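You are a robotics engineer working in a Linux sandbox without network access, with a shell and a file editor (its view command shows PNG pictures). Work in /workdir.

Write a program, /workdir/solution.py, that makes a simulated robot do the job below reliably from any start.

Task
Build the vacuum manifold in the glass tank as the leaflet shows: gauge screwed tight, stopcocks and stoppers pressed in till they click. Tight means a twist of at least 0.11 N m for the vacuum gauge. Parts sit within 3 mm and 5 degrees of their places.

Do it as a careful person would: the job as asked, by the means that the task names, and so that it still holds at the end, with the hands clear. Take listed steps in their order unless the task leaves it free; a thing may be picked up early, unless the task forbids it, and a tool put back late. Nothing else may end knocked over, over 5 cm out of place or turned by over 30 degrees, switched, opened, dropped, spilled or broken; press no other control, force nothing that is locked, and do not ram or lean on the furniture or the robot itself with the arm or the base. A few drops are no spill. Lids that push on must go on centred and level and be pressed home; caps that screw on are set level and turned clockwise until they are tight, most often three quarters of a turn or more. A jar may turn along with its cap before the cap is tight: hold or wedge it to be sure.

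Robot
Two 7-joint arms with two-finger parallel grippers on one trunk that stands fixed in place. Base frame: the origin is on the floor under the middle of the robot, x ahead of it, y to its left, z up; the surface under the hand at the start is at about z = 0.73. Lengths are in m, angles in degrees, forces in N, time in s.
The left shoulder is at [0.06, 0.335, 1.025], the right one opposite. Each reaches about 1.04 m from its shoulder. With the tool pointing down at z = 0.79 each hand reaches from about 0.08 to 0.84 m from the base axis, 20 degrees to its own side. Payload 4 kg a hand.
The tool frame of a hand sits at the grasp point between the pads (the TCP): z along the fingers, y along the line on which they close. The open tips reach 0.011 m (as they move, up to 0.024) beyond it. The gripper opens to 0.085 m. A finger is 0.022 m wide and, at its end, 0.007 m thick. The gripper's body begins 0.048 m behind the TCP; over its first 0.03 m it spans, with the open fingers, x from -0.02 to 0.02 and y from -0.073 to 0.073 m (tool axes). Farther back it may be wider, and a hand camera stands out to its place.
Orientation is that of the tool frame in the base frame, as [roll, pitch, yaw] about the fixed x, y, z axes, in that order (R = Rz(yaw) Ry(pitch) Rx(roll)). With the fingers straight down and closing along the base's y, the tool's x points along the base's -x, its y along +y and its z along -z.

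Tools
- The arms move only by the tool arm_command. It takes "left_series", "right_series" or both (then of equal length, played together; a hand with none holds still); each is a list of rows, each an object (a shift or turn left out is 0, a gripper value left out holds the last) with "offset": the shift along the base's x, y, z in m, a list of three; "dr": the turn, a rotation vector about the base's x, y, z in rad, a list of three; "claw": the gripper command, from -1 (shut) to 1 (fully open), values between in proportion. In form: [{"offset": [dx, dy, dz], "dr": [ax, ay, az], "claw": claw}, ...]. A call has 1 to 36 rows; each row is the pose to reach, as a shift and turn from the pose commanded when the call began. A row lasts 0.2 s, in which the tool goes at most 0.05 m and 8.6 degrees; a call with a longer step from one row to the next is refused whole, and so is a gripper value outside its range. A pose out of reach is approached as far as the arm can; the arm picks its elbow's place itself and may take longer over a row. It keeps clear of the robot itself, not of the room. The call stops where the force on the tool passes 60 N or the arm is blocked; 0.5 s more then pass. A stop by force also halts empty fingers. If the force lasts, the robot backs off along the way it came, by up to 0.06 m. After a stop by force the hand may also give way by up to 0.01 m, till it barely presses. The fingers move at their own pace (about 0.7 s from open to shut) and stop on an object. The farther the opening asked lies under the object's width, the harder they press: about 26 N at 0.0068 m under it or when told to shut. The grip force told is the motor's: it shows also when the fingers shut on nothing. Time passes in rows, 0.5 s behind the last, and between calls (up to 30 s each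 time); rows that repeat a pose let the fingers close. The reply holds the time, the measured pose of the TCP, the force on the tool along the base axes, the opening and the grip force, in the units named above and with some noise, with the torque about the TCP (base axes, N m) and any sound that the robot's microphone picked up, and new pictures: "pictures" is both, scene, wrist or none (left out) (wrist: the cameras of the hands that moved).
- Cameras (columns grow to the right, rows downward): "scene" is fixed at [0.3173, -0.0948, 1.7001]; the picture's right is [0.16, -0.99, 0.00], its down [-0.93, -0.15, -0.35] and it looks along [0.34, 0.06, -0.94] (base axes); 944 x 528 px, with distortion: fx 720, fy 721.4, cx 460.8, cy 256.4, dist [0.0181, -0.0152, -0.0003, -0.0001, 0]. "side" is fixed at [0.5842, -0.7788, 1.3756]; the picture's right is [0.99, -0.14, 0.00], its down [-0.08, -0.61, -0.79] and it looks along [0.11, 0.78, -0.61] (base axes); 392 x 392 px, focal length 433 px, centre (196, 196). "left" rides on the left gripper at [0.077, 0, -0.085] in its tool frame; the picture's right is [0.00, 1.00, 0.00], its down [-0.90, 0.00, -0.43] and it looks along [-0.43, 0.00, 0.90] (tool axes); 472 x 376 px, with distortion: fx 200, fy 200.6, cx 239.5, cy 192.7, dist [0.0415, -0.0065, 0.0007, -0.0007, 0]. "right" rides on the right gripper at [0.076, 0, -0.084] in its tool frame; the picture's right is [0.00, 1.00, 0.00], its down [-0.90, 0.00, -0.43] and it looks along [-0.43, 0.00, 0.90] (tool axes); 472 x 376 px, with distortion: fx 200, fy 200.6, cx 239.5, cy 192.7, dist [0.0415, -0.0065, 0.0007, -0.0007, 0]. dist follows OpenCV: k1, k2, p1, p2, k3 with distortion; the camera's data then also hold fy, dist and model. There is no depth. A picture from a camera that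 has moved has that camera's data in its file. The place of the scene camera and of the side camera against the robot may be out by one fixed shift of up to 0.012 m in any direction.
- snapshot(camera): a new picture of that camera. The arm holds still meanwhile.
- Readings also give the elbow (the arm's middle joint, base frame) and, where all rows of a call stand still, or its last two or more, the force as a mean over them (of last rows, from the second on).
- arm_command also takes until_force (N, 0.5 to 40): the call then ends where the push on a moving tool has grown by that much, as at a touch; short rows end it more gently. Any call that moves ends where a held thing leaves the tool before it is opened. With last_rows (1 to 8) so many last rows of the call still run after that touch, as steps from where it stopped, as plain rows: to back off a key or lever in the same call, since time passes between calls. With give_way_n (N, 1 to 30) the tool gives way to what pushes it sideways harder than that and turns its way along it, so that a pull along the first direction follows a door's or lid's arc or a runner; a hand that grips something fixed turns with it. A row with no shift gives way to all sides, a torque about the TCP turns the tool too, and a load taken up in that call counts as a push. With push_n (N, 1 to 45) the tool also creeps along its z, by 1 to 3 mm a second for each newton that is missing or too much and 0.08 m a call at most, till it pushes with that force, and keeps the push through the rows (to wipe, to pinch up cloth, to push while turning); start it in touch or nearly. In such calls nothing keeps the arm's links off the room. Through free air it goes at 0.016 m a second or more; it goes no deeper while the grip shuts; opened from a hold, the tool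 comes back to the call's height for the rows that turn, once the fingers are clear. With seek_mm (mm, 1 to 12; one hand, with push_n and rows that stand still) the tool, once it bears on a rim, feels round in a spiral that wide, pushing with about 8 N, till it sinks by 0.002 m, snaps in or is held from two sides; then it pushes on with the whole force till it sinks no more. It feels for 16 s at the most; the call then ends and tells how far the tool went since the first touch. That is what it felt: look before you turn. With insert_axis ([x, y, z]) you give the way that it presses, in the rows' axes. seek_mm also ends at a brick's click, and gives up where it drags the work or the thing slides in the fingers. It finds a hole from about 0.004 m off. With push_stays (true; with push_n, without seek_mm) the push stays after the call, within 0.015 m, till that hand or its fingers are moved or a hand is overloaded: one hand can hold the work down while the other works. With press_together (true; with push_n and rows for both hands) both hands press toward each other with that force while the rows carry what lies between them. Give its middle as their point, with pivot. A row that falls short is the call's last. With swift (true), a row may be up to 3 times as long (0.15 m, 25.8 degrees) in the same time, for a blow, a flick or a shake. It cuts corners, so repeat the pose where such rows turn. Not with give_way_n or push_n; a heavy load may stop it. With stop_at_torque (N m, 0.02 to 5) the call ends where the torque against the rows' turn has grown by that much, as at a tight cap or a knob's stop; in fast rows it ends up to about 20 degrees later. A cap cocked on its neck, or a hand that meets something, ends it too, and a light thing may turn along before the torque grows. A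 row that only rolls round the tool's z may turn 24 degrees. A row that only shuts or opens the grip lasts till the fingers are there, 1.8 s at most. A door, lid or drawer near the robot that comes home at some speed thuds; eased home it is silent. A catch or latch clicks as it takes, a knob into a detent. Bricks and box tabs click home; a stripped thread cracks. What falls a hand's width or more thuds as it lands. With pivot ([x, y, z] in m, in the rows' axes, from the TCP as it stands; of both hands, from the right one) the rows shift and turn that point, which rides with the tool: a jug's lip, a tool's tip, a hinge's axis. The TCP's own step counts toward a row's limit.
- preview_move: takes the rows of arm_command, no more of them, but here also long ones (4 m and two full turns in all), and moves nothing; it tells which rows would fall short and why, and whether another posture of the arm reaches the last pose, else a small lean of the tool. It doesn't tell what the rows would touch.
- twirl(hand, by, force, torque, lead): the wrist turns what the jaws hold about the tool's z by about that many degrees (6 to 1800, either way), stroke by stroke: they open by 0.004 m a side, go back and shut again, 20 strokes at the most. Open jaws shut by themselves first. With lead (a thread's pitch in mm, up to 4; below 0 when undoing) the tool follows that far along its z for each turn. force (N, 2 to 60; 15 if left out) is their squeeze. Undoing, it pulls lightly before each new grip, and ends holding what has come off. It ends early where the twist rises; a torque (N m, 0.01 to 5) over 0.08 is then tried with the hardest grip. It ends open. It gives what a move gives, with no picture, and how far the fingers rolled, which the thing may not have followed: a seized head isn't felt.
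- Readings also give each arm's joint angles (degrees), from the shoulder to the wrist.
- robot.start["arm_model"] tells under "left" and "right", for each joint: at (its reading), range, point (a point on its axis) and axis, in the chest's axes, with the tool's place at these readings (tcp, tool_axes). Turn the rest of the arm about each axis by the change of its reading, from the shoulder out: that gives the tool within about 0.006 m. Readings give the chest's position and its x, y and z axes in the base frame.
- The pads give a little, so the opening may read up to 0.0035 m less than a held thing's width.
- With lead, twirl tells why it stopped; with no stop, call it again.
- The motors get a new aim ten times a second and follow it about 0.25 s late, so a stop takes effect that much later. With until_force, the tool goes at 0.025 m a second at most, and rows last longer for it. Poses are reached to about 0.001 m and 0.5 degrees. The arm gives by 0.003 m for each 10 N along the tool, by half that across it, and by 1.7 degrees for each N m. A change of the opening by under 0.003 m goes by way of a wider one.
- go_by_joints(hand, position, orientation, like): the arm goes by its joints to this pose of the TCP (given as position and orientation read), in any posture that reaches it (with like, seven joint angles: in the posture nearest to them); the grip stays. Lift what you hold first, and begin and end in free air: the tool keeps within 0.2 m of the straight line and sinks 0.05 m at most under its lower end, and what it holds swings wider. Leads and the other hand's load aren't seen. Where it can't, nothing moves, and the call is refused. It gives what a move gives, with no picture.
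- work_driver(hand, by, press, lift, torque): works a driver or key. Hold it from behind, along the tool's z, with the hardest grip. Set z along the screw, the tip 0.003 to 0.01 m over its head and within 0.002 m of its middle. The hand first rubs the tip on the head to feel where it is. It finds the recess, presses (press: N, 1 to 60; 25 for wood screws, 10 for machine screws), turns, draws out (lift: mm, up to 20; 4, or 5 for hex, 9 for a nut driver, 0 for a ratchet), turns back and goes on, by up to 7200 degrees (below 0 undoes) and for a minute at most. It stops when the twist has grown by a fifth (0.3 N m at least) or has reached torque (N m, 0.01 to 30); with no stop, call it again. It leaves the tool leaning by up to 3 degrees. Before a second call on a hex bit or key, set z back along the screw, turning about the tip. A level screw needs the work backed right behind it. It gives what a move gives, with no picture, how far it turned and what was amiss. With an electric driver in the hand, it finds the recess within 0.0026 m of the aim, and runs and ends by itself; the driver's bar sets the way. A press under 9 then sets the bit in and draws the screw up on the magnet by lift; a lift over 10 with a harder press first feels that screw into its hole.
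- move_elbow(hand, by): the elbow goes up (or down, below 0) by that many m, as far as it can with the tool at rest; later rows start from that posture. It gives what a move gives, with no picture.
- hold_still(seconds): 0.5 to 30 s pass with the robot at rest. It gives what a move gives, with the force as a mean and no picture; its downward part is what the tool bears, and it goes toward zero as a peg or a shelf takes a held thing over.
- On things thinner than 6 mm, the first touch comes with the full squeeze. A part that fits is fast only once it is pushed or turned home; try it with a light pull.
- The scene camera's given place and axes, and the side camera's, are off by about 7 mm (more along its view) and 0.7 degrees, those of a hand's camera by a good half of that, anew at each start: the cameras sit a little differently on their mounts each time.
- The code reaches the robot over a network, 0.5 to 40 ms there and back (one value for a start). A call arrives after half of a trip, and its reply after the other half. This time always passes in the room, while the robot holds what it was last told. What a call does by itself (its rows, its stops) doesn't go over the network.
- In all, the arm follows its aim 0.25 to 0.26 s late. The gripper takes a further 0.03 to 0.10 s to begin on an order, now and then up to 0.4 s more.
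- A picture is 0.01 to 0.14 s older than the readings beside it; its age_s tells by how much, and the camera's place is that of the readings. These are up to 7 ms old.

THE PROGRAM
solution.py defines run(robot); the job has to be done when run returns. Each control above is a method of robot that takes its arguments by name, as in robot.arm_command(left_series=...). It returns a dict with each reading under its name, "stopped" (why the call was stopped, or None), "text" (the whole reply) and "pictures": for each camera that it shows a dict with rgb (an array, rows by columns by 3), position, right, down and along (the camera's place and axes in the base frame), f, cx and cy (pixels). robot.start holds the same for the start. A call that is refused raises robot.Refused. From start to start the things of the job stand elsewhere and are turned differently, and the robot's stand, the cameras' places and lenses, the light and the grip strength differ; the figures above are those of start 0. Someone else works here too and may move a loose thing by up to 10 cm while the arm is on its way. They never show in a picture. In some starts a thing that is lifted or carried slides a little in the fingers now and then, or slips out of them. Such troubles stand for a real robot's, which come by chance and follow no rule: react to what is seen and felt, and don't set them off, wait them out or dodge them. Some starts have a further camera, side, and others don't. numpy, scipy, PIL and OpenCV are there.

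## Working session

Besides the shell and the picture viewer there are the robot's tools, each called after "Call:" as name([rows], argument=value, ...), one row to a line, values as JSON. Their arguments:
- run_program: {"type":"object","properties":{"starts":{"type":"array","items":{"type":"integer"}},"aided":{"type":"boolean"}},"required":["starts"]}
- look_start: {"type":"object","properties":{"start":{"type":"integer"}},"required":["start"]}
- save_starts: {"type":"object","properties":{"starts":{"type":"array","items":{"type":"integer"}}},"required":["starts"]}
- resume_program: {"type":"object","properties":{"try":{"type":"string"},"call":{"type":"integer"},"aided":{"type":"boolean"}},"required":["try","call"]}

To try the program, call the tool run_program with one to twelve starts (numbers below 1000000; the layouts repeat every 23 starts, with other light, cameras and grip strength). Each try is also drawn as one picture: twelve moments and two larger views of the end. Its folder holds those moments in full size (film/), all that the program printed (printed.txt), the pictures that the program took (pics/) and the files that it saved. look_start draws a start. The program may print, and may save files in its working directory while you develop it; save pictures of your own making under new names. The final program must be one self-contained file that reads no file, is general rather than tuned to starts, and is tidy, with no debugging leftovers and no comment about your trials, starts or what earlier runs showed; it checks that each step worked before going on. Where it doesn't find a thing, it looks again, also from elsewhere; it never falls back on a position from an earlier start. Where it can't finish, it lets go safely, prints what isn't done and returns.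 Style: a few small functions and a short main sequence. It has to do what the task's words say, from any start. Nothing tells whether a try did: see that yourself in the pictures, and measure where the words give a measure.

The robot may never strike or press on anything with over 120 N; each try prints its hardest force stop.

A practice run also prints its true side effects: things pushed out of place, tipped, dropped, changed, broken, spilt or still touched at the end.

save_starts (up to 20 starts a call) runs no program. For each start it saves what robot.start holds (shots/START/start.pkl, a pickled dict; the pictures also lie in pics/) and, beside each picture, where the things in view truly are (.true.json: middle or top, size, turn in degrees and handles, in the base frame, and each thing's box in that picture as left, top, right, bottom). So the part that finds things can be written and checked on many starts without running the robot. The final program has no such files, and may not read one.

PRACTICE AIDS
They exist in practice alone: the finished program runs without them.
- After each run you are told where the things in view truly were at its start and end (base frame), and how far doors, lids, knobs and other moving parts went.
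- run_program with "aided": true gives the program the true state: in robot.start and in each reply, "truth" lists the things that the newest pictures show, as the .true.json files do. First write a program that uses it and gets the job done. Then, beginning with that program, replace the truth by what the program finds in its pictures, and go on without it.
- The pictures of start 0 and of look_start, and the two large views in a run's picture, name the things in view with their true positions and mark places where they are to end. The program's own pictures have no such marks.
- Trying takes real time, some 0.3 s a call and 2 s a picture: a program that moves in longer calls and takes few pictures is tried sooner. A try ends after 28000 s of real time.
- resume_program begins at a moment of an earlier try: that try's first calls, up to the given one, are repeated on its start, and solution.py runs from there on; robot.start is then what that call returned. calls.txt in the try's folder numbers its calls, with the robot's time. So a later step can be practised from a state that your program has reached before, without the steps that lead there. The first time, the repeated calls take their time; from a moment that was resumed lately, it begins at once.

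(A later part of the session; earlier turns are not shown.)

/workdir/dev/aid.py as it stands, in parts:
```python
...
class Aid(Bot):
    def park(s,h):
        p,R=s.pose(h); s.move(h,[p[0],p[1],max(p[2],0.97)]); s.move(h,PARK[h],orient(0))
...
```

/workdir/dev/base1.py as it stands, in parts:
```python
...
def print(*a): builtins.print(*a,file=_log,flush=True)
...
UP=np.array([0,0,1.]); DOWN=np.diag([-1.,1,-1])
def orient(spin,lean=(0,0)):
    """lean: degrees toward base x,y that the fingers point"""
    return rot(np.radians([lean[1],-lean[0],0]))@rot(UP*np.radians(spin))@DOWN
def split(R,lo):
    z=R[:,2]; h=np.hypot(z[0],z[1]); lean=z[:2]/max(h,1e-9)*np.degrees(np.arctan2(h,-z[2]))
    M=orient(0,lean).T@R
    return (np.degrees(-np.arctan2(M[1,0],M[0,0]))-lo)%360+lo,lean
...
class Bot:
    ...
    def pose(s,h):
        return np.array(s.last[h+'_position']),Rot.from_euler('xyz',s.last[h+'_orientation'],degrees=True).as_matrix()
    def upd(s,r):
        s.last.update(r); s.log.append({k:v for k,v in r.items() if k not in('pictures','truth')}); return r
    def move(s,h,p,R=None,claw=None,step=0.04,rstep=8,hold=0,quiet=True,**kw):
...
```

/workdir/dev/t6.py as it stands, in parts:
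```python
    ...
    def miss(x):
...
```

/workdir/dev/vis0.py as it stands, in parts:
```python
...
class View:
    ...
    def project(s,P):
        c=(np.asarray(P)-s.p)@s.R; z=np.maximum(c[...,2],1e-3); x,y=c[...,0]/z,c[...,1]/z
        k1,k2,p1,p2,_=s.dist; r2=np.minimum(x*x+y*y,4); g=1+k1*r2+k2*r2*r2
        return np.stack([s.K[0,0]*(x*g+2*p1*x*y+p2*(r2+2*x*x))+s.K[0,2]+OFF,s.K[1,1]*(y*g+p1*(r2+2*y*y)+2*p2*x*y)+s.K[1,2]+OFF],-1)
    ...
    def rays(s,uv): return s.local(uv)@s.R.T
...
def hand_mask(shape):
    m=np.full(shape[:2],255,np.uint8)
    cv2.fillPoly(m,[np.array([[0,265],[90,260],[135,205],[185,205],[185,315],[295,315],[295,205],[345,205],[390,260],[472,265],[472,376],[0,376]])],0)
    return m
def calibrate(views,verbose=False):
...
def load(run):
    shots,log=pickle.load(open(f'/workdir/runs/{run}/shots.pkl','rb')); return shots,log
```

Call:
resume_program(try="012_start6", call=290, aided=true)

```text
start 6: the program ran to its end; ended at 467 s after 12 calls; force stops 0; side effects: vm cartridge1 is still touched; picture: runs/016_start6/film.png
truly, at the start (base frame, m): manifold tank middle [0.655, 0.027, 0.778], turned -90.0 degrees; collecting rack middle [0.513, 0.238, 0.77], turned 176.0 degrees; tank gasket middle [0.482, 0.08, 0.735], turned -108.0 degrees; manifold cover middle [0.473, -0.267, 0.739], turned 104.0 degrees; collecting tube middle [0.654, 0.312, 0.771], turned -92.0 degrees; orange cartridge middle [0.766, 0.202, 0.765], turned -5.0 degrees; collecting tube middle [0.653, 0.276, 0.771], turned -92.0 degrees; green cartridge middle [0.549, 0.333, 0.765], turned -126.0 degrees; collecting tube middle [0.652, 0.24, 0.771], turned -92.0 degrees; purple cartridge middle [0.761, 0.126, 0.765], turned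 -153.0 degrees; collecting tube middle [0.65, 0.204, 0.771], turned -92.0 degrees; yellow cartridge middle [0.754, -0.038, 0.765], turned -92.0 degrees; vacuum gauge middle [0.75, -0.138, 0.75], turned 75.0 degrees; stopcock middle [0.572, -0.059, 0.746], turned -8.0 degrees; cartridge stopper middle [0.487, -0.132, 0.739], turned 58.0 degrees; stopcock middle [0.647, -0.285, 0.746], turned -26.0 degrees
truly, at the end (base frame, m): manifold tank middle [0.655, 0.027, 0.778], turned -90.0 degrees; collecting rack middle [0.504, 0.3, 0.77], turned 175.0 degrees; tank gasket middle [0.655, 0.028, 0.825], turned -90.0 degrees; manifold cover middle [0.656, 0.028, 0.835], turned 90.0 degrees; collecting tube middle [0.654, 0.313, 0.771], turned -92.0 degrees; orange cartridge middle [0.766, 0.202, 0.765], turned -5.0 degrees; collecting tube middle [0.577, 0.294, 0.771], turned -92.0 degrees; green cartridge middle [0.658, -0.044, 0.895], turned -110.0 degrees; collecting tube middle [0.464, 0.304, 0.771], turned -91.0 degrees; purple cartridge middle [0.761, 0.126, 0.765], turned -153.0 degrees; collecting tube middle [0.431, 0.306, 0.771], turned -92.0 degrees; yellow cartridge middle [0.754, -0.038, 0.765], turned -92.0 degrees; vacuum gauge middle [0.656, 0.028, 0.856], turned 25.0 degrees; stopcock middle [0.654, -0.044, 0.853], turned -90.0 degrees; cartridge stopper middle [0.487, -0.132, 0.739], turned 58.0 degrees; stopcock middle [0.647, -0.285, 0.746], turned -26.0 degrees
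```

```bash
cd /workdir; cut -c1-420 runs/01[56]_start6/log.txt | sed 's/the force on the tool changed by as much as/FC/' | grep -v '0.647, -0.285'
```

```text
   fine 2 [ 0.01 -0.3   0.09] [-0.09  0.2   0.06]
  t 507.5 p [0.6447, -0.0433, 0.9545] [-179.9, 25.3, -179.8] F [0.1, -0.4, -0.1] M [-0.02, 0.02, 0.01] w 0.0177 
  t 509.6 p [0.6447, -0.0436, 0.9544] [-179.8, 25.4, -179.8] F [-1.0, -0.7, 3.6] M [-0.03, 0.05, -0.03] w 0.0177  heard: snap
      mean [-0.67, -0.69, 2.97]
   T green cartridge [0.655, -0.044, 0.893] -110.0 1 [0.858, 0.928] 
   T stopcock [0.653, -0.045, 0.852] -90.0 0 [0.835, 0.868] 
   T cartridge stopper [0.655, -0.044, 0.931] 58.0 1 [0.921, 0.94] 
   fine 2 [ 0.51 -0.2   0.19] [ 0.   0.2 -0.1]
  t 462.8 p [0.6452, -0.0442, 0.9343] [-180.0, 24.8, 179.9] F [-0.6, 0.5, -0.1] M [-0.03, 0.04, 0.01] w 0.0185 
side
  t 464.3 p [0.6461, -0.044, 0.9353] [180.0, 24.7, -180.0] F [-0.3, 0.0, 0.1] M [-0.03, 0.03, 0.02] w 0.0185 
      mean [-0.28, -0.7, 0.26]
  t 465.8 p [0.6464, -0.044, 0.9354] [-179.9, 25.0, -180.0] F [-0.9, 0.2, -0.8] M [-0.03, 0.1, -0.03] w 0.0185 
      mean [-0.93, -0.34, 0.14]
  t 467.4 p [0.6482, -0.0439, 0.9357] [-179.9, 25.1, 180.0] F [-0.7, -0.4, 1.1] M [-0.01, 0.05, -0.01] w 0.0185  heard: pop
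      mean [-0.63, -0.06, 0.92]
   T manifold tank [0.655, 0.027, 0.778] -90.0 0 [0.73, 0.826] 
   T manifold cover [0.656, 0.028, 0.835] 90.0 0 [0.826, 0.844] 
   T green cartridge [0.658, -0.044, 0.895] -110.0 0 [0.86, 0.93] 
   T stopcock [0.654, -0.044, 0.853] -90.0 4 [0.836, 0.87] 
   T green cartridge [0.658, -0.044, 0.895] -110.0 0 [0.86, 0.93] 
   T stopcock [0.654, -0.044, 0.853] -90.0 4 [0.836, 0.87] 
   T cartridge stopper [0.487, -0.132, 0.739] 58.0 0 [0.73, 0.749] 
```

```bash
cd /workdir; cat > dev/e6.py <<'E'
def run(robot):
    b=Aid(robot)
    for h,P,R in (('right',np.array([0.64,-0.06,0.93]),orient(0,(25,0))),('left',np.array([0.65,0.10,0.90]),orient(90))):
        b.move(h,P+UP*0.03,R); b.move(h,P,R,hold=1)
        def cmd(offs,**kw):
            b.upd(robot.arm_command(**{h+'_series':[{'offset':list(o)} for o in offs]},**kw)); return b.pose(h)[0]
        def show(tag,L): print(h,tag,' '.join('(%.1f %.1f %.1f)'%tuple(e*1000) for e in L))
        Z=np.zeros(3)
        show('still',[cmd([Z])-P for i in range(6)])
        show('still3',[cmd([Z]*5)-P for i in range(4)])
        show('corr',[cmd([P-b.pose(h)[0]]*2)-P for i in range(8)])
        show('corr.5',[cmd([0.5*(P-b.pose(h)[0])]*2)-P for i in range(8)])
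        show('down2',[cmd([-UP*0.002])-P for i in range(6)]); cmd([UP*0.012])
        show('updown',[cmd([UP*0.008,UP*0.008,UP*0.004,Z])-P for i in range(6)])
        L=[]
        for i in range(8):
            d=P-b.pose(h)[0]; L.append(cmd([d+UP*0.008,d+UP*0.008,d+UP*0.006,d+UP*0.004,d+UP*0.002,d])-P)
        show('updown corr',L)
        show('down1',[cmd([-UP*0.0005,-UP*0.001])-P for i in range(6)]); cmd([UP*0.006])
        L=[]
        for i in range(6):
            d=P-b.pose(h)[0]; L.append(cmd([d+UP*0.008,d+UP*0.008,d+UP*0.006,d+UP*0.004,d+UP*0.002,d])-P); L.append(cmd([-UP*0.002,-UP*0.004],until_force=3)-P)
        show('pairs',L)
        L=[]
        for i in range(8):
            d=P-b.pose(h)[0]; L.append(cmd([d+np.array([np.cos(k*2.4),np.sin(k*2.4),0])*0.003*0.7**k for k in range(7)]+[d])-P)
        show('dither',L)
        b.park(h)
E
cat dev/base1.py dev/aid.py dev/e6.py > solution.py
```

```text
(no output)
```

Call:
resume_program(try="010_start6", call=224)

```text
start 6: the program ran to its end; ended at 561 s after 156 calls; force stops 0; side effects: none; picture: runs/017_start6/film.png
truly, at the start (base frame, m): manifold tank middle [0.655, 0.027, 0.778], turned -90.0 degrees; collecting rack middle [0.513, 0.238, 0.77], turned 176.0 degrees; tank gasket middle [0.482, 0.08, 0.735], turned -108.0 degrees; manifold cover middle [0.473, -0.267, 0.739], turned 104.0 degrees; collecting tube middle [0.654, 0.312, 0.771], turned -92.0 degrees; orange cartridge middle [0.766, 0.202, 0.765], turned -5.0 degrees; collecting tube middle [0.653, 0.276, 0.771], turned -92.0 degrees; green cartridge middle [0.549, 0.333, 0.765], turned -126.0 degrees; collecting tube middle [0.652, 0.24, 0.771], turned -92.0 degrees; purple cartridge middle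 [0.761, 0.126, 0.765], turned -153.0 degrees; collecting tube middle [0.65, 0.204, 0.771], turned -92.0 degrees; yellow cartridge middle [0.754, -0.038, 0.765], turned -92.0 degrees; vacuum gauge middle [0.75, -0.138, 0.75], turned 75.0 degrees; stopcock middle [0.572, -0.059, 0.746], turned -8.0 degrees; cartridge stopper middle [0.487, -0.132, 0.739], turned 58.0 degrees; stopcock middle [0.647, -0.285, 0.746], turned -26.0 degrees
truly, at the end (base frame, m): manifold tank middle [0.655, 0.027, 0.778], turned -90.0 degrees; collecting rack middle [0.504, 0.3, 0.77], turned 175.0 degrees; tank gasket middle [0.655, 0.027, 0.825], turned -90.0 degrees; manifold cover middle [0.655, 0.026, 0.835], turned 89.0 degrees; collecting tube middle [0.654, 0.313, 0.771], turned -92.0 degrees; orange cartridge middle [0.766, 0.202, 0.765], turned -5.0 degrees; collecting tube middle [0.577, 0.294, 0.771], turned -92.0 degrees; green cartridge middle [0.549, 0.333, 0.765], turned -126.0 degrees; collecting tube middle [0.464, 0.304, 0.771], turned -91.0 degrees; purple cartridge middle [0.761, 0.126, 0.765], turned -153.0 degrees; collecting tube middle [0.431, 0.306, 0.771], turned -92.0 degrees; yellow cartridge middle [0.754, -0.038, 0.765], turned -92.0 degrees; vacuum gauge middle [0.655, 0.026, 0.856], turned 24.0 degrees; stopcock middle [0.572, -0.059, 0.746], turned -8.0 degrees; cartridge stopper middle [0.487, -0.132, 0.739], turned 58.0 degrees; stopcock middle [0.647, -0.285, 0.746], turned -26.0 degrees
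```

```bash
cd /workdir; cat runs/017_start6/log.txt
```

```text
right still (0.1 1.3 1.0) (0.1 1.3 1.0) (0.1 1.3 1.0) (0.1 1.3 1.0) (0.1 1.3 1.0) (0.1 1.3 1.0)
right still3 (0.1 1.3 1.0) (0.1 1.3 1.0) (0.1 1.3 1.0) (0.1 1.3 1.0)
right corr (0.9 -1.1 -1.4) (-0.2 0.1 -0.4) (0.5 0.0 0.4) (-0.7 0.2 0.2) (0.4 -1.1 -0.8) (-0.6 -0.1 0.2) (0.5 0.0 -0.6) (0.7 -0.1 0.5)
right corr.5 (0.6 -0.1 0.4) (-0.5 0.9 0.4) (-0.5 0.9 0.4) (0.6 0.0 -0.9) (0.5 -0.1 1.4) (0.7 -0.1 0.3) (0.3 -0.3 -1.0) (0.3 -0.3 -0.9)
right down2 (0.4 0.0 -1.9) (-0.5 -0.1 -4.4) (-0.4 0.1 -5.6) (-0.5 0.0 -7.4) (-0.5 0.2 -9.8) (0.5 -0.1 -10.8)
right updown (-1.0 -0.6 0.0) (-1.6 1.1 -2.2) (-0.9 0.6 -1.6) (-0.4 -0.2 -0.5) (-0.3 0.9 -1.4) (-0.6 0.8 0.0)
right updown corr (0.5 0.6 -0.7) (-0.2 -0.7 1.6) (-0.1 0.0 -0.6) (0.6 -0.3 0.0) (-0.5 -0.8 -1.4) (-0.8 -0.1 0.5) (0.2 0.2 0.7) (0.0 1.3 -0.7)
right down1 (0.1 1.4 -1.6) (0.0 0.4 -1.6) (-0.1 0.0 -2.6) (-0.1 1.3 -3.9) (0.9 0.1 -5.1) (0.9 1.1 -6.5)
right pairs (-0.4 0.2 0.3) (-0.3 0.3 -4.0) (-1.0 -0.7 -0.2) (-0.7 0.5 -3.6) (-0.6 -0.8 -0.8) (0.3 -0.5 -5.1) (-0.1 -1.2 0.8) (-0.3 -0.8 -3.7) (0.4 0.4 0.2) (0.3 1.0 -3.8) (0.4 -1.0 0.5) (-0.5 -0.6 -4.3)
right dither (0.9 -0.2 0.1) (-0.6 0.5 1.2) (0.0 0.4 -1.3) (0.1 -0.3 -0.3) (0.1 0.0 0.4) (-0.3 -0.1 0.5) (0.7 -0.9 -0.5) (-0.3 0.7 -0.1)
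left still (0.9 -3.5 -0.4) (0.9 -3.5 -0.3) (0.9 -3.5 -0.2) (0.9 -3.5 -0.3) (0.9 -3.5 -0.3) (0.9 -3.5 -0.3)
left still3 (0.9 -3.5 -0.3) (0.9 -3.5 -0.3) (0.9 -3.5 -0.3) (0.9 -3.5 -0.3)
left corr (-0.8 0.0 0.2) (0.1 0.0 -0.3) (0.0 1.1 0.0) (-1.1 0.0 0.2) (-0.1 0.0 -0.2) (0.7 0.2 0.8) (-0.6 -0.2 -0.7) (0.6 0.7 0.4)
left corr.5 (-0.5 -0.5 0.6) (0.6 0.8 0.4) (0.1 0.7 0.1) (0.0 -0.3 0.2) (0.0 -0.3 0.3) (0.0 -0.3 0.3) (0.0 0.7 0.0) (0.0 0.6 0.1)
left down2 (0.4 0.4 -2.4) (0.3 -0.6 -3.3) (0.3 0.6 -5.9) (-0.6 0.4 -8.5) (0.5 0.5 -10.2) (0.4 0.4 -12.5)
left updown (-0.2 -0.6 -1.4) (1.1 -0.3 -1.6) (0.1 0.7 -0.8) (-0.2 0.8 -0.7) (-0.7 0.5 -1.1) (-1.4 -0.5 -0.6)
left updown corr (0.9 0.8 0.0) (1.9 -0.1 0.1) (-1.0 0.3 -0.4) (-0.4 -0.9 0.2) (-0.4 0.3 0.1) (0.3 0.6 1.5) (0.6 -1.1 -1.5) (0.0 0.1 0.0)
left down1 (0.0 0.0 -0.5) (0.9 0.9 -2.1) (0.1 0.2 -2.9) (-0.2 1.4 -4.3) (-0.7 1.3 -4.8) (-2.0 1.1 -5.2)
left pairs (1.0 0.5 -1.0) (1.0 0.1 -4.9) (-0.1 -0.8 0.3) (-0.9 0.3 -4.1) (1.2 -0.6 0.3) (1.7 -2.0 -3.3) (0.5 0.4 0.3) (-0.1 0.4 -3.7) (-0.2 -0.3 -0.8) (0.0 0.0 -4.6) (-0.8 1.6 0.6) (-1.1 0.3 -3.9)
left dither (-0.1 -0.7 0.7) (0.1 1.3 -0.1) (0.4 -1.1 -0.8) (0.2 1.7 -0.1) (-0.9 -0.2 1.3) (0.6 0.6 -1.3) (0.9 -1.7 0.7) (-1.7 0.8 -0.4)
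```

```bash
cd /workdir/dev; cat > t7.py <<'E'
import vis0
from vis0 import *
vis0.OFF=-0.5
import json,glob
def cloud(views):
    sift=cv2.SIFT_create(contrastThreshold=0.015,enable_precise_upscale=True); F=[]
    for v in views:
        k,d=sift.detectAndCompute(cv2.cvtColor(v.rgb,cv2.COLOR_RGB2GRAY),hand_mask(v.rgb.shape))
        F.append((v.rays([p.pt for p in k]),d))
    P=[]
    for i,a in enumerate(views):
        for j,b in enumerate(views[:i]):
            m=[(x.queryIdx,x.trainIdx) for x,y in cv2.BFMatcher().knnMatch(F[i][1],F[j][1],k=2) if x.distance<0.8*y.distance]
            if not m: continue
            q,t=np.array(m).T; A,B=F[i][0][q],F[j][0][t]; n=np.cross(A,B); nn=np.sum(n*n,1); d=b.p-a.p
            s=np.sum(np.cross(d,B)*n,1)/nn; u=np.sum(np.cross(d,A)*n,1)/nn
            X,Y=a.p+A*s[:,None],b.p+B*u[:,None]
            ok=(s>0.05)&(u>0.05)&(nn>0.15**2)&(np.linalg.norm(X-Y,axis=1)<0.003*s)
            P.append((X+Y)[ok]/2)
    return np.vstack(P)
ims=[]
for n in (0,3,22,5,7,19):
    shots,_=load(f'006_start{n}'); V=[View(p,p['cam']) for p in shots if p['tag']=='survey']; calibrate(V); P=cloud(V)
    X,Y=np.meshgrid(np.arange(1.1,0.25,-0.002),np.arange(0.7,-0.6,-0.0025),indexing='ij'); G=np.dstack([X,Y,X*0+0.73])
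    sc=[View(p,p['cam']) for p in shots if p['cam']=='scene'][0]; uv=sc.project(G).astype(np.float32)
    im=cv2.remap(sc.rgb[...,::-1].copy(),uv[...,0],uv[...,1],1)
    for p in P[(P[:,2]>0.745)&(P[:,2]<1.2)]:
        c=cv2.applyColorMap(np.uint8([[np.clip((p[2]-0.73)/0.3,0,1)*255]]),cv2.COLORMAP_JET)[0,0]
        cv2.circle(im,(int((0.7-p[1])/0.0025),int((1.1-p[0])/0.002)),1,c.tolist(),-1)
    ims.append(im); print(n,len(P))
cv2.imwrite('../pics/a.png',np.vstack([np.hstack(ims[:3]),np.hstack(ims[3:])]))
E
python3 t7.py
```

```text
0 1663
3 1405
22 1817
5 1616
7 1966
19 1528
```

View /workdir/pics/a.png

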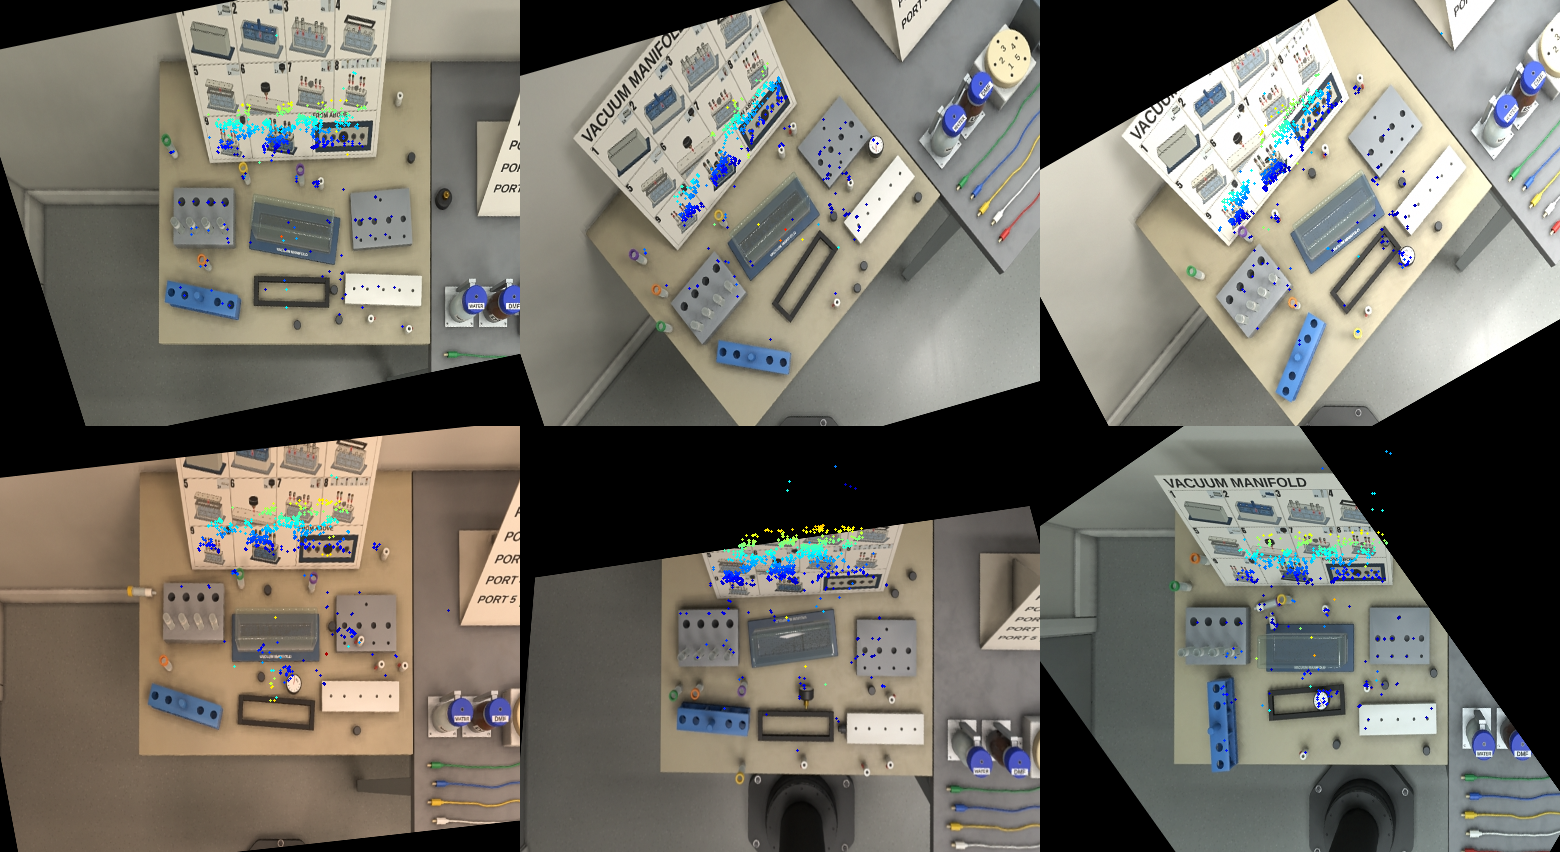

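```bash
mkdir -p /workdir/src; cd /workdir/src; cat > a_head.py <<'E'
"""Build the vacuum manifold. Lengths are in mm, angles in degrees, poses are 4 x 4 matrices."""
import itertools
import re
from collections import namedtuple

import cv2
import numpy as np
from scipy import ndimage
from scipy.optimize import least_squares
from scipy.spatial import cKDTree
from scipy.spatial.transform import Rotation

X, Y, Z = np.eye(3)
HANDS = {'left': 1, 'right': -1}


# ---------------------------------------------------------------- geometry

def norm(v):
    return np.linalg.norm(v, axis=-1)


def unit(v):
    return np.asarray(v, float) / np.maximum(norm(v), 1e-9)[..., None]


def turn(vector):
    return Rotation.from_rotvec(vector, degrees=True).as_matrix()


def turn_of(matrix):
    return Rotation.from_matrix(matrix).as_rotvec(degrees=True)


def frame(place=(0, 0, 0), axes=np.eye(3)):
    pose = np.eye(4)
    pose[:3, :3], pose[:3, 3] = axes, place
    return pose


def shifted(pose, by):
    return frame(by) @ pose


def turned(pose, vector, about):
    return frame(about, turn(vector)) @ shifted(pose, -np.asarray(about))


def apply(pose, points):
    return np.asarray(points) @ pose[:3, :3].T + pose[:3, 3]


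def local(pose, points):
    return (np.asarray(points) - pose[:3, 3]) @ pose[:3, :3]


def tilt(pose):
    return np.degrees(np.arccos(np.clip(pose[2, 2], -1, 1)))


def heading(degrees):
    a = np.radians(degrees)
    return np.stack([np.cos(a), np.sin(a), 0 * a], -1)


def spread(low, high, step):
    return np.linspace(low, high, int(np.ceil(abs(high - low) / step)) + 1)


def lattice(*ranges):
    return np.stack(np.meshgrid(*ranges, indexing='ij'), -1).reshape(-1, len(ranges))

E
cat > b_model.py <<'E'

# ---------------------------------------------------------------- shapes of the parts

Solid = namedtuple('Solid', 'round middle half colour')
CLEAR = ('glass', 'tube')


def rod(width, low, high, colour):
    return Solid(True, Z * (low + high) / 2, np.array([width, width, high - low]) / 2, colour)


def block(length, width, low, high, colour, x=0, y=0):
    return Solid(False, np.array([x, y, (low + high) / 2]), np.array([length, width, high - low]) / 2, colour)


def walls(length, width, thick, low, high, colour):
    return [part for s in (-1, 1) for part in (
        block(length, thick, low, high, colour, y=s * (width - thick) / 2),
        block(thick, width, low, high, colour, x=s * (length - thick) / 2))]


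def distance_to(solid, points):
    out = np.abs(points - solid.middle)
    if solid.round:
        out = np.stack([norm(out[..., :2]), out[..., 2]], -1) - solid.half[1:]
    else:
        out = out - solid.half
    return norm(np.maximum(out, 0)) + np.minimum(out.max(-1), 0)


def ray_hit(solid, origin, rays):
    """How far along each ray it enters the solid; infinite for a miss."""
    o, d = origin - solid.middle, np.where(np.abs(rays) < 1e-9, 1e-9, rays)
    enter, leave = (-np.sign(d) * solid.half - o) / d, (np.sign(d) * solid.half - o) / d
    enter, leave = enter.max(-1), leave.min(-1)
    if solid.round:
        a, b = np.sum(d[:, :2] ** 2, -1), d[:, :2] @ o[:2]
        root = np.sqrt(np.maximum(b * b - a * (o[:2] @ o[:2] - solid.half[0] ** 2), 0))
        enter, leave = np.maximum(enter, (-b - root) / a), np.minimum(leave, (-b + root) / a)
    return np.where((enter < leave) & (enter > 0), enter, np.inf)


def ring(radius, step):
    return heading(np.linspace(0, 360, max(8, int(6.3 * radius / step)), endpoint=False))


def edges_of(solid, step):
    """Rows of a point on an edge and the outward normals of the two faces that meet there."""
    if solid.round:
        return [(solid.middle + out * solid.half + Z * s * solid.half, out, Z * s)
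                for s in (-1, 1) for out in ring(solid.half[0], step)]
    rows = []
    for (a, b, along), s, t in itertools.product(((X, Y, Z), (Y, Z, X), (Z, X, Y)), (-1, 1), (-1, 1)):
        for u in spread(-1, 1, step / (solid.half @ along))[1:-1]:
            rows.append((solid.middle + (s * a + t * b + u * along) * solid.half, s * a, t * b))
    return rows


def skin_of(solid, step):
    """Rows of a point on the surface and the outward normal there."""
    if solid.round:
        sides = [(solid.middle + (out + Z * u) * solid.half, out) for out in ring(solid.half[0], step)
                 for u in spread(-1, 1, step / solid.half[2])]
        return sides + [(solid.middle + (out * r + Z * s) * solid.half, Z * s) for s in (-1, 1)
                        for r in spread(0, 1, step / solid.half[0])[1:] for out in ring(r * solid.half[0], step)]
    cells = lattice(*[spread(-1, 1, step / half) for half in solid.half])
    return [(solid.middle + cell * solid.half, out) for out in np.r_[np.eye(3), -np.eye(3)]
            for cell in cells[cells @ out > 0.999]]


class Shape:
    """Solids stacked along z from the foot, and holes (x, y, z, width) that show as circles."""

    def __init__(self, solids, holes=()):
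        self.solids, self.holes = solids, np.reshape(holes, (-1, 4))
        self.opaque = [s for s in solids if s.colour not in CLEAR]
        self.height = max(s.middle[2] + s.half[2] for s in solids)
        self.middle = Z * self.height / 2
        self.radius = max(norm(np.abs(s.middle - self.middle) + s.half * [1, not s.round, 1]) for s in solids)
        self.small = self.radius < 50
        drawn = [s for s in solids if s.colour != 'glass']
        point, a, b = np.moveaxis([row for s in drawn for row in edges_of(s, 2 if self.small else 5)], 1, 0)
        real = self.outside(point + (a - b) * 0.2, drawn) & self.outside(point + (b - a) * 0.2, drawn)
        rims = [(hole[:3] + out * hole[3] / 2, np.cross(Z, out)) for hole in self.holes for out in ring(hole[3] / 2, 3)]
        self.edges = np.concatenate([np.stack([point, np.cross(a, b)], 1)[real], np.reshape(rims, (-1, 2, 3))])
        rows = [(s.colour, *row) for s in solids for row in skin_of(s, 2.5 if self.small else 4)]
        colours, point, out = map(np.array, zip(*rows))
        bare = self.outside(point + out * 0.2, solids)
        self.skin, self.normals, self.colours = point[bare], out[bare], colours[bare]

    @staticmethod
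    def outside(points, solids):
        return np.all([distance_to(s, points) > 0 for s in solids], 0)

    def outline(self, eye):
        """Points and directions of the edges, with the flanks of round solids as seen from the eye."""
        side = unit(np.cross(Z, eye))
        flanks = [(s.middle + (side * sign + Z * u) * s.half, Z) for s in self.solids if s.round
                  for sign in (-1, 1) for u in spread(-1, 1, 2 / s.half[2])[1:-1]]
        return np.moveaxis(np.concatenate([self.edges, np.reshape(flanks, (-1, 2, 3))]), 1, 0)


def cartridge(colour):
    return Shape([rod(5.6, 0, 10, 'tube'), rod(16, 10, 27, 'frit'), rod(16, 27, 61.5, 'tube'),
                  rod(19.4, 61.5, 70, colour)], [(0, 0, 70, 12.6)])


PORTS = (-73, -40, 40, 73)
STAND_ROW = (-54, -18, 18, 54)
CARTRIDGES = ('orange', 'green', 'purple', 'yellow')
SHAPES = {
    'tank': Shape([block(220, 96, 0, 5, 'navy'), *walls(186, 56, 5, 5, 96, 'glass')]),
    'rack': Shape([block(173, 43, 0, 14, 'blue'), block(173, 43, 40, 45, 'blue'), rod(14, 45, 81, 'blue')],
                  [(x, 0, 45, 16.8) for x in PORTS]),
    'gasket': Shape([*walls(190, 60, 11, 6, 11, 'dark'), *walls(175, 45, 3.5, 0, 6, 'dark')]),
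    'cover': Shape([block(190, 60, 5, 18, 'white'), block(167, 37, 0, 5, 'white')],
                   [(x, 0, 18, 6.4) for x in (0, *PORTS)]),
    'tube stand': Shape([block(150, 100, 0, 25, 'grey')], [(x, y, 25, 17.5) for y in (-28, 28) for x in STAND_ROW]),
    'parts stand': Shape([block(150, 110, 0, 15, 'grey')],
                         [(x, y, 15, d) for y, d in ((0, 12.6), (-35, 6.4)) for x in STAND_ROW] + [(0, 42, 15, 6.4)]),
    'tube': Shape([rod(16, 0, 75, 'tube')]),
    'gauge': Shape([rod(5.6, 0, 8, 'brass'), rod(12.5, 8, 19.5, 'brass'), rod(38, 19.5, 40, 'dark')], [(0, 0, 40, 32)]),
    'stopcock': Shape([rod(5.6, 0, 9, 'white'), rod(14.5, 9, 33, 'white'), block(3.5, 7, 10, 20.5, 'red', y=-9.2)],
                      [(0, 0, 33, 6.6)]),
    'stopper': Shape([rod(11.6, 0, 7, 'dark'), rod(17.8, 7, 19, 'dark')]),
    **{colour: cartridge(colour) for colour in CARTRIDGES},
}


class Thing:
    def __init__(self, kind, pose):
        self.kind, self.pose, self.shape = kind, pose, SHAPES[kind]

    @property
    def middle(self):
        return apply(self.pose, self.shape.middle)

    def hits(self, eye, rays, solids):
        """For each of these solids, how far from the eye each ray enters it."""
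        eye, rays = local(self.pose, eye), rays @ self.pose[:3, :3]
        return np.reshape([ray_hit(s, eye, rays) for s in solids], (len(solids), len(rays)))


def hidden(eye, points, things):
    """Which of the points the things hide from the eye."""
    rays, far = unit(points - eye), norm(points - eye)
    result = np.zeros(len(points), bool)
    for thing in things:
        near = norm(np.cross(rays, thing.middle - eye)) < thing.shape.radius
        if near.any():
            result[near] |= (thing.hits(eye, rays[near], thing.shape.opaque) < far[near] - 0.7).any(0)
    return result

E
cat > c_view.py <<'E'

# ---------------------------------------------------------------- pictures

class View:
    """A picture from a hand's camera with the lens's distortion taken out."""

    def __init__(self, hand, picture, opening, mount):
        lens = np.array([[picture['f'], 0, picture['cx'] + OFF],
                         [0, picture.get('fy', picture['f']), picture['cy'] + OFF], [0, 0, 1]])
        size = picture['rgb'].shape[1::-1]
        maps = cv2.initUndistortRectifyMap(lens, np.array(picture.get('dist', [0] * 5), float), None, lens, size,
                                           cv2.CV_32FC1)
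        self.rgb = cv2.remap(picture['rgb'], *maps, cv2.INTER_CUBIC, borderMode=cv2.BORDER_REPLICATE)
        self.valid = (maps[0] > 1) & (maps[0] < size[0] - 2) & (maps[1] > 1) & (maps[1] < size[1] - 2)
        self.hand, self.lens, self.smooth = hand, lens, cv2.GaussianBlur(np.float32(self.rgb), (0, 0), 0.5)
        axes = Rotation.from_matrix(np.column_stack([picture[k] for k in ('right', 'down', 'along')])).as_matrix()
        self.given = frame(np.array(picture['position']) * 1000, axes)
        self.valid &= hand_mask(self.rgb.shape)>0
        self.remount(mount)

    def remount(self, mount):
        self.pose = self.given @ frame(mount[:3], turn(mount[3:]))
        self.eye = self.pose[:3, 3]

    def pixels(self, points):
        seen = local(self.pose, points) @ self.lens.T
        return seen[..., :2] / np.maximum(seen[..., 2:], 1)

    def bearings(self, pixels):
        return unit(np.c_[pixels, np.ones(len(pixels))] @ np.linalg.inv(self.lens).T)

    def rays(self, pixels):
        return self.bearings(pixels) @ self.pose[:3, :3].T

    def sees(self, pixels):
        column, row = np.moveaxis(np.rint(np.clip(pixels, 0, np.array(self.valid.shape[::-1]) - 1)).astype(int), -1, 0)
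        return self.valid[row, column]


def sample(image, pixels):
    rows = np.float32(pixels).reshape(len(pixels), -1, 2)
    return cv2.remap(image, rows, None, cv2.INTER_LINEAR).reshape(pixels.shape[:-1] + image.shape[2:])


def find_edges(view, thing, things, reach):
    """For the thing's visible edge points: the point, the way in space in which a shift of 1 mm moves it by
    the most pixels across its edge, how many pixels off the picture has that edge, and how strong it is."""
    points, along = thing.shape.outline(local(thing.pose, view.eye))
    points, along = apply(thing.pose, points), along @ thing.pose[:3, :3].T
    keep = view.sees(view.pixels(points))
    keep[keep] = ~hidden(view.eye, points[keep], [thing] + [t for t in things if t is not thing])
    points, along = points[keep], along[keep]
    if not len(points):
        return np.zeros((0, 8))
    pixels = view.pixels(points)
    across = unit(view.pixels(points + along * 0.1) - pixels)[:, ::-1] * [1, -1]
    gain = np.sum((view.pixels(points[:, None] + np.eye(3) * 0.1) - pixels[:, None]) * across[:, None], -1) * 10
    steps = np.arange(-reach - 1, reach + 1.1, 0.5)
    profile = sample(view.smooth, pixels[:, None] + across[:, None] * steps[:, None])
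    slope, steps = norm(profile[:, 2:] - profile[:, :-2]), steps[1:-1]
    before, here, after = slope[:, :-2], slope[:, 1:-1], slope[:, 2:]
    peaks = here * (here >= before) * (here > after)
    best = np.arange(len(points)), np.argmax(peaks * np.exp(-(steps[1:-1] / reach) ** 2), 1)
    between = (after - before)[best] / np.maximum((2 * here - before - after)[best], 1e-3) / 4
    return np.c_[points, gain, steps[1:-1][best[1]] + np.clip(between, -0.3, 0.3), peaks[best]]


def fit(group, views, things, slack, reaches=(4, 3, 2, 1.5, 1.5), about=None):
    """Move the group as one till its edges lie on those of the pictures. slack: how far it may shift along
    and turn about x, y, z. Returns the share of the edges that the pictures show."""
    about = group[0].middle if about is None else about
    moved, firm = np.zeros(6), 1 / np.square(slack)
    for reach in reaches:
        rows = np.concatenate([find_edges(view, thing, things, reach) for view in views for thing in group])
        if len(rows) < 12:
            return 0
        gain, off, strength = rows[:, 3:6], rows[:, 6], np.minimum(rows[:, 7] / 20, 1)
        slopes, step = np.c_[gain, np.radians(np.cross(rows[:, :3] - about, gain))], np.zeros(6)
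        for width in (reach, reach / 2, reach / 3):
            weights = strength ** 2 / (1 + ((off - slopes @ step) / width) ** 2) ** 2
            step = np.linalg.solve(slopes.T * weights @ slopes + np.diag(firm),
                                   slopes.T @ (weights * off) - firm * moved)
        for thing in group:
            thing.pose = shifted(turned(thing.pose, step[3:], about), step[:3])
        moved, about = moved + step, about + step[:3]
    return np.mean(strength * (np.abs(off - slopes @ step) < 0.8))


def matches(views):
    """Features that two views share: the views' numbers, the two bearings and how exact they are."""
    sift = cv2.SIFT_create(contrastThreshold=0.015, enable_precise_upscale=True)
    found = [sift.detectAndCompute(cv2.cvtColor(v.rgb, cv2.COLOR_RGB2GRAY), np.uint8(v.valid)) for v in views]
    rows = []
    for i, j in itertools.combinations(range(len(views)), 2):
        for best, second in cv2.BFMatcher().knnMatch(found[i][1], found[j][1], k=2):
            if best.distance < 0.75 * second.distance:
                a, b = found[i][0][best.queryIdx], found[j][0][best.trainIdx]
                rows.append((i, j, *views[i].bearings([a.pt])[0], *views[j].bearings([b.pt])[0],
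                             norm([1.4, a.size / 4, b.size / 4]) / views[i].lens[0, 0]))
    rows = np.array(rows)
    return rows[:, 0].astype(int), rows[:, 1].astype(int), rows[:, 2:5], rows[:, 5:8], rows[:, 8]


def calibrate(views):
    """How each camera truly sits on its hand, and the places in the room of the features that tell it."""
    i, j, a, b, blur = matches(views)

    def rays(mounts):
        for view in views:
            view.remount(dict(zip(HANDS, mounts.reshape(2, 6)))[view.hand])
        poses = np.array([view.pose for view in views])
        return (poses[i, :3, 3], poses[j, :3, 3] - poses[i, :3, 3],
                np.einsum('nij,nj->ni', poses[i, :3, :3], a), np.einsum('nij,nj->ni', poses[j, :3, :3], b))

    def misses(mounts):
        _, base, one, two = rays(mounts)
        first, second = np.cross(unit(base), one), np.cross(unit(base), two)
        return np.sum(first * two, 1) / np.sqrt(np.sum(first ** 2 + second ** 2, 1) / 2 + 1e-9) / blur

    mounts, usual = np.zeros(12), np.tile([6, 6, 6, 0.6, 0.6, 0.6], 2)
    for gate in (15, 3, 0.8):
        good = np.abs(misses(mounts)) < gate
        mounts = least_squares(lambda m: np.r_[misses(m)[good], 0.2 * m / usual], mounts, loss='cauchy',
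                               f_scale=gate / 4, x_scale=usual).x
    eye, base, one, two = rays(mounts)
    normal = np.cross(one, two)
    far = np.sum(np.cross(base, two) * normal, 1) / np.maximum(norm(normal) ** 2, 1e-9)
    return dict(zip(HANDS, mounts.reshape(2, 6))), (eye + one * far[:, None])[good & (far > 50) & (norm(normal) > 0.15)]

E
cd ../dev; cat > lib.py <<'E'
import pickle,glob,json,time,sys,os
OFF=float(os.environ.get('OFF',-0.5))
import numpy as np,cv2
def hand_mask(shape):
    m=np.full(shape[:2],255,np.uint8)
    cv2.fillPoly(m,[np.array([[0,265],[90,260],[135,205],[185,205],[185,315],[295,315],[295,205],[345,205],[390,260],[472,265],[472,376],[0,376]])],0)
    return m
for f in sorted(glob.glob('/workdir/src/[a-y]_*.py')): exec(compile(open(f).read(),f,'exec'))
np.set_printoptions(precision=2,suppress=True,linewidth=200)
NAME={'manifold tank':'tank','collecting rack':'rack','tank gasket':'gasket','manifold cover':'cover','collecting tube':'tube','vacuum gauge':'gauge','stopcock':'stopcock','cartridge stopper':'stopper'}
def truth(n):
    out={}
    for f in sorted(glob.glob(f'/workdir/shots/{n%23}/pics/*.true.json')):
        for t in json.load(open(f))['things']: out[(t['name'],tuple(t['centre']))]=t
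    return list(out.values())
def tthing(t):
    k=NAME.get(t['name'],t['name'].split()[0]); R=turn(Z*t['yaw'])
    return Thing(k,frame(np.array(t['centre'])*1000-R@(SHAPES[k].middle-Y*2.7*(k=='stopcock')),R))
def load(run,tags=('survey',)):
    shots,log=pickle.load(open(f'/workdir/runs/{run}/shots.pkl','rb'))
    mk=lambda p,m:View(p['cam'],p,p['state'][p['cam']+'_grip_width']*1000,m)
    V=[mk(p,np.zeros(6)) for p in shots if p['tag']=='survey']
    mounts,cloud=calibrate(V)
    return V,mounts,cloud,[(p,mk(p,mounts[p['cam']])) for p in shots if p['tag']!='survey' and p['cam'] in HANDS]
def draw(view,things,box=None,s=3,others=None,gamma=1):
    im=view.rgb[...,::-1]
    x0,y0,x1,y1=box or (0,0,472,376)
    M=np.float32([[s,0,(0.5-x0)*s-0.5],[0,s,(0.5-y0)*s-0.5]])
    im=cv2.warpAffine(im,M,(int((x1-x0)*s),int((y1-y0)*s)),flags=cv2.INTER_CUBIC); im=(255*(im/255.)**gamma).astype(np.uint8)
    for t in things:
        P=apply(t.pose,t.shape.outline(local(t.pose,view.eye))[0]); P=P[~hidden(view.eye,P,others or things)]
        for u in view.pixels(P)@M[:,:2].T+M[:,2]:
            if abs(u).max()<5000: cv2.circle(im,(int(round(u[0])),int(round(u[1]))),1 if s>2.5 else 0,(0,0,255),-1)
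    return im
def crop(view,thing,size=300,pad=1.15,things=None,gamma=1,show=True):
    c=view.pixels(thing.middle); r=max(8,pad*thing.shape.radius*200/local(view.pose,thing.middle)[2])
    return cv2.resize(draw(view,[thing] if show else [],(c[0]-r,c[1]-r,c[0]+r,c[1]+r),size/2/r,things,gamma),(size,size))
def best_views(V,t,n):
    ok=[v for v in V if v.sees(v.pixels(apply(t.pose,t.shape.skin[::7]))).mean()>0.9]
    return sorted(ok,key=lambda v:norm(v.eye-t.middle))[:n]
def grid(ims,cols,out='/workdir/pics/a.png'):
    ims=list(ims)
    while len(ims)%cols: ims.append(ims[0]*0)
    cv2.imwrite(out,np.vstack([np.hstack(ims[i:i+cols]) for i in range(0,len(ims),cols)]))
E
cat > t8.py <<'E'
from lib import *
t0=time.time(); V,m,cloud,_=load('006_start0'); print(m,time.time()-t0)
T=[tthing(t) for t in truth(0) if t['tilt']==0]
T+=[Thing('tube stand',frame([668,201,730],turn(Z*-90))),Thing('parts stand',frame([665,-252,730],turn(Z*-88)))]
for t in T:
    p=t.pose.copy(); t0=time.time(); s=fit([t],V,T,(10,10,3,.1,.1,10),(8,6,4,3,2,1.5,1.5)); print(t.kind,round(s,2),t.pose[:3,3]-p[:3,3],turn_of(t.pose[:3,:3]@p[:3,:3].T),round(time.time()-t0,2))
grid([crop(v,t,380,things=T) for t in T if not t.shape.small for v in best_views(V,t,2)],4)
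E
python3 t8.py
```

```text
{'left': array([1.97, 2.84, 2.13, 0.17, 0.11, 0.48]), 'right': array([ -2.37,   1.15, -10.31,  -0.29,   0.09,  -0.34])} 1.2099635601043701
tank 0.85 [-0.57 -0.51 -0.34] [-0.05 -0.07 -0.51] 0.1
rack 0.79 [ 0.14 -1.1   0.97] [-0.02  0.01 -0.37] 0.08
gasket 0.89 [ 0.62 -0.84  0.48] [-0.04 -0.03 -0.03] 0.12
cover 0.83 [ 0.2  -0.99  0.17] [ 0.01 -0.01 -0.48] 0.07
tube 0.67 [-0.14 -1.13 -0.08] [-0.   -0.02 -0.53] 0.07
orange 0.82 [ 0.08 -1.25 -0.52] [ 0.04 -0.04 -1.45] 0.09
tube 0.71 [-0.19 -0.92 -0.02] [ 0.   -0.01 -0.14] 0.07
green 0.62 [ 1.43 -1.14 -1.83] [-0.   -0.01  0.23] 0.07
tube 0.74 [ 0.53 -0.93  0.03] [ 0.01 -0.01 -0.52] 0.08
purple 0.61 [ 0.15 -0.48 -0.82] [ 0.02 -0.02  0.35] 0.09
tube 0.66 [ 0.32 -0.86  0.11] [ 0.   -0.01  0.7 ] 0.08
yellow 0.73 [ 0.19 -1.34 -0.43] [ 0.04 -0.04  0.87] 0.09
stopcock 0.84 [-0.19 -0.99  0.25] [ 0.    0.   -1.06] 0.06
stopper 0.81 [ 0.49 -0.79  1.65] [0. 0. 0.] 0.06
stopcock 0.8 [-0.45 -0.84  0.53] [ 0.01 -0.01 -2.55] 0.08
tube stand 0.49 [ 1.01 -1.38  2.17] [-0.11  0.   -0.46] 0.09
parts stand 0.51 [3.23 8.97 0.37] [0.06 0.02 2.16] 0.08
```

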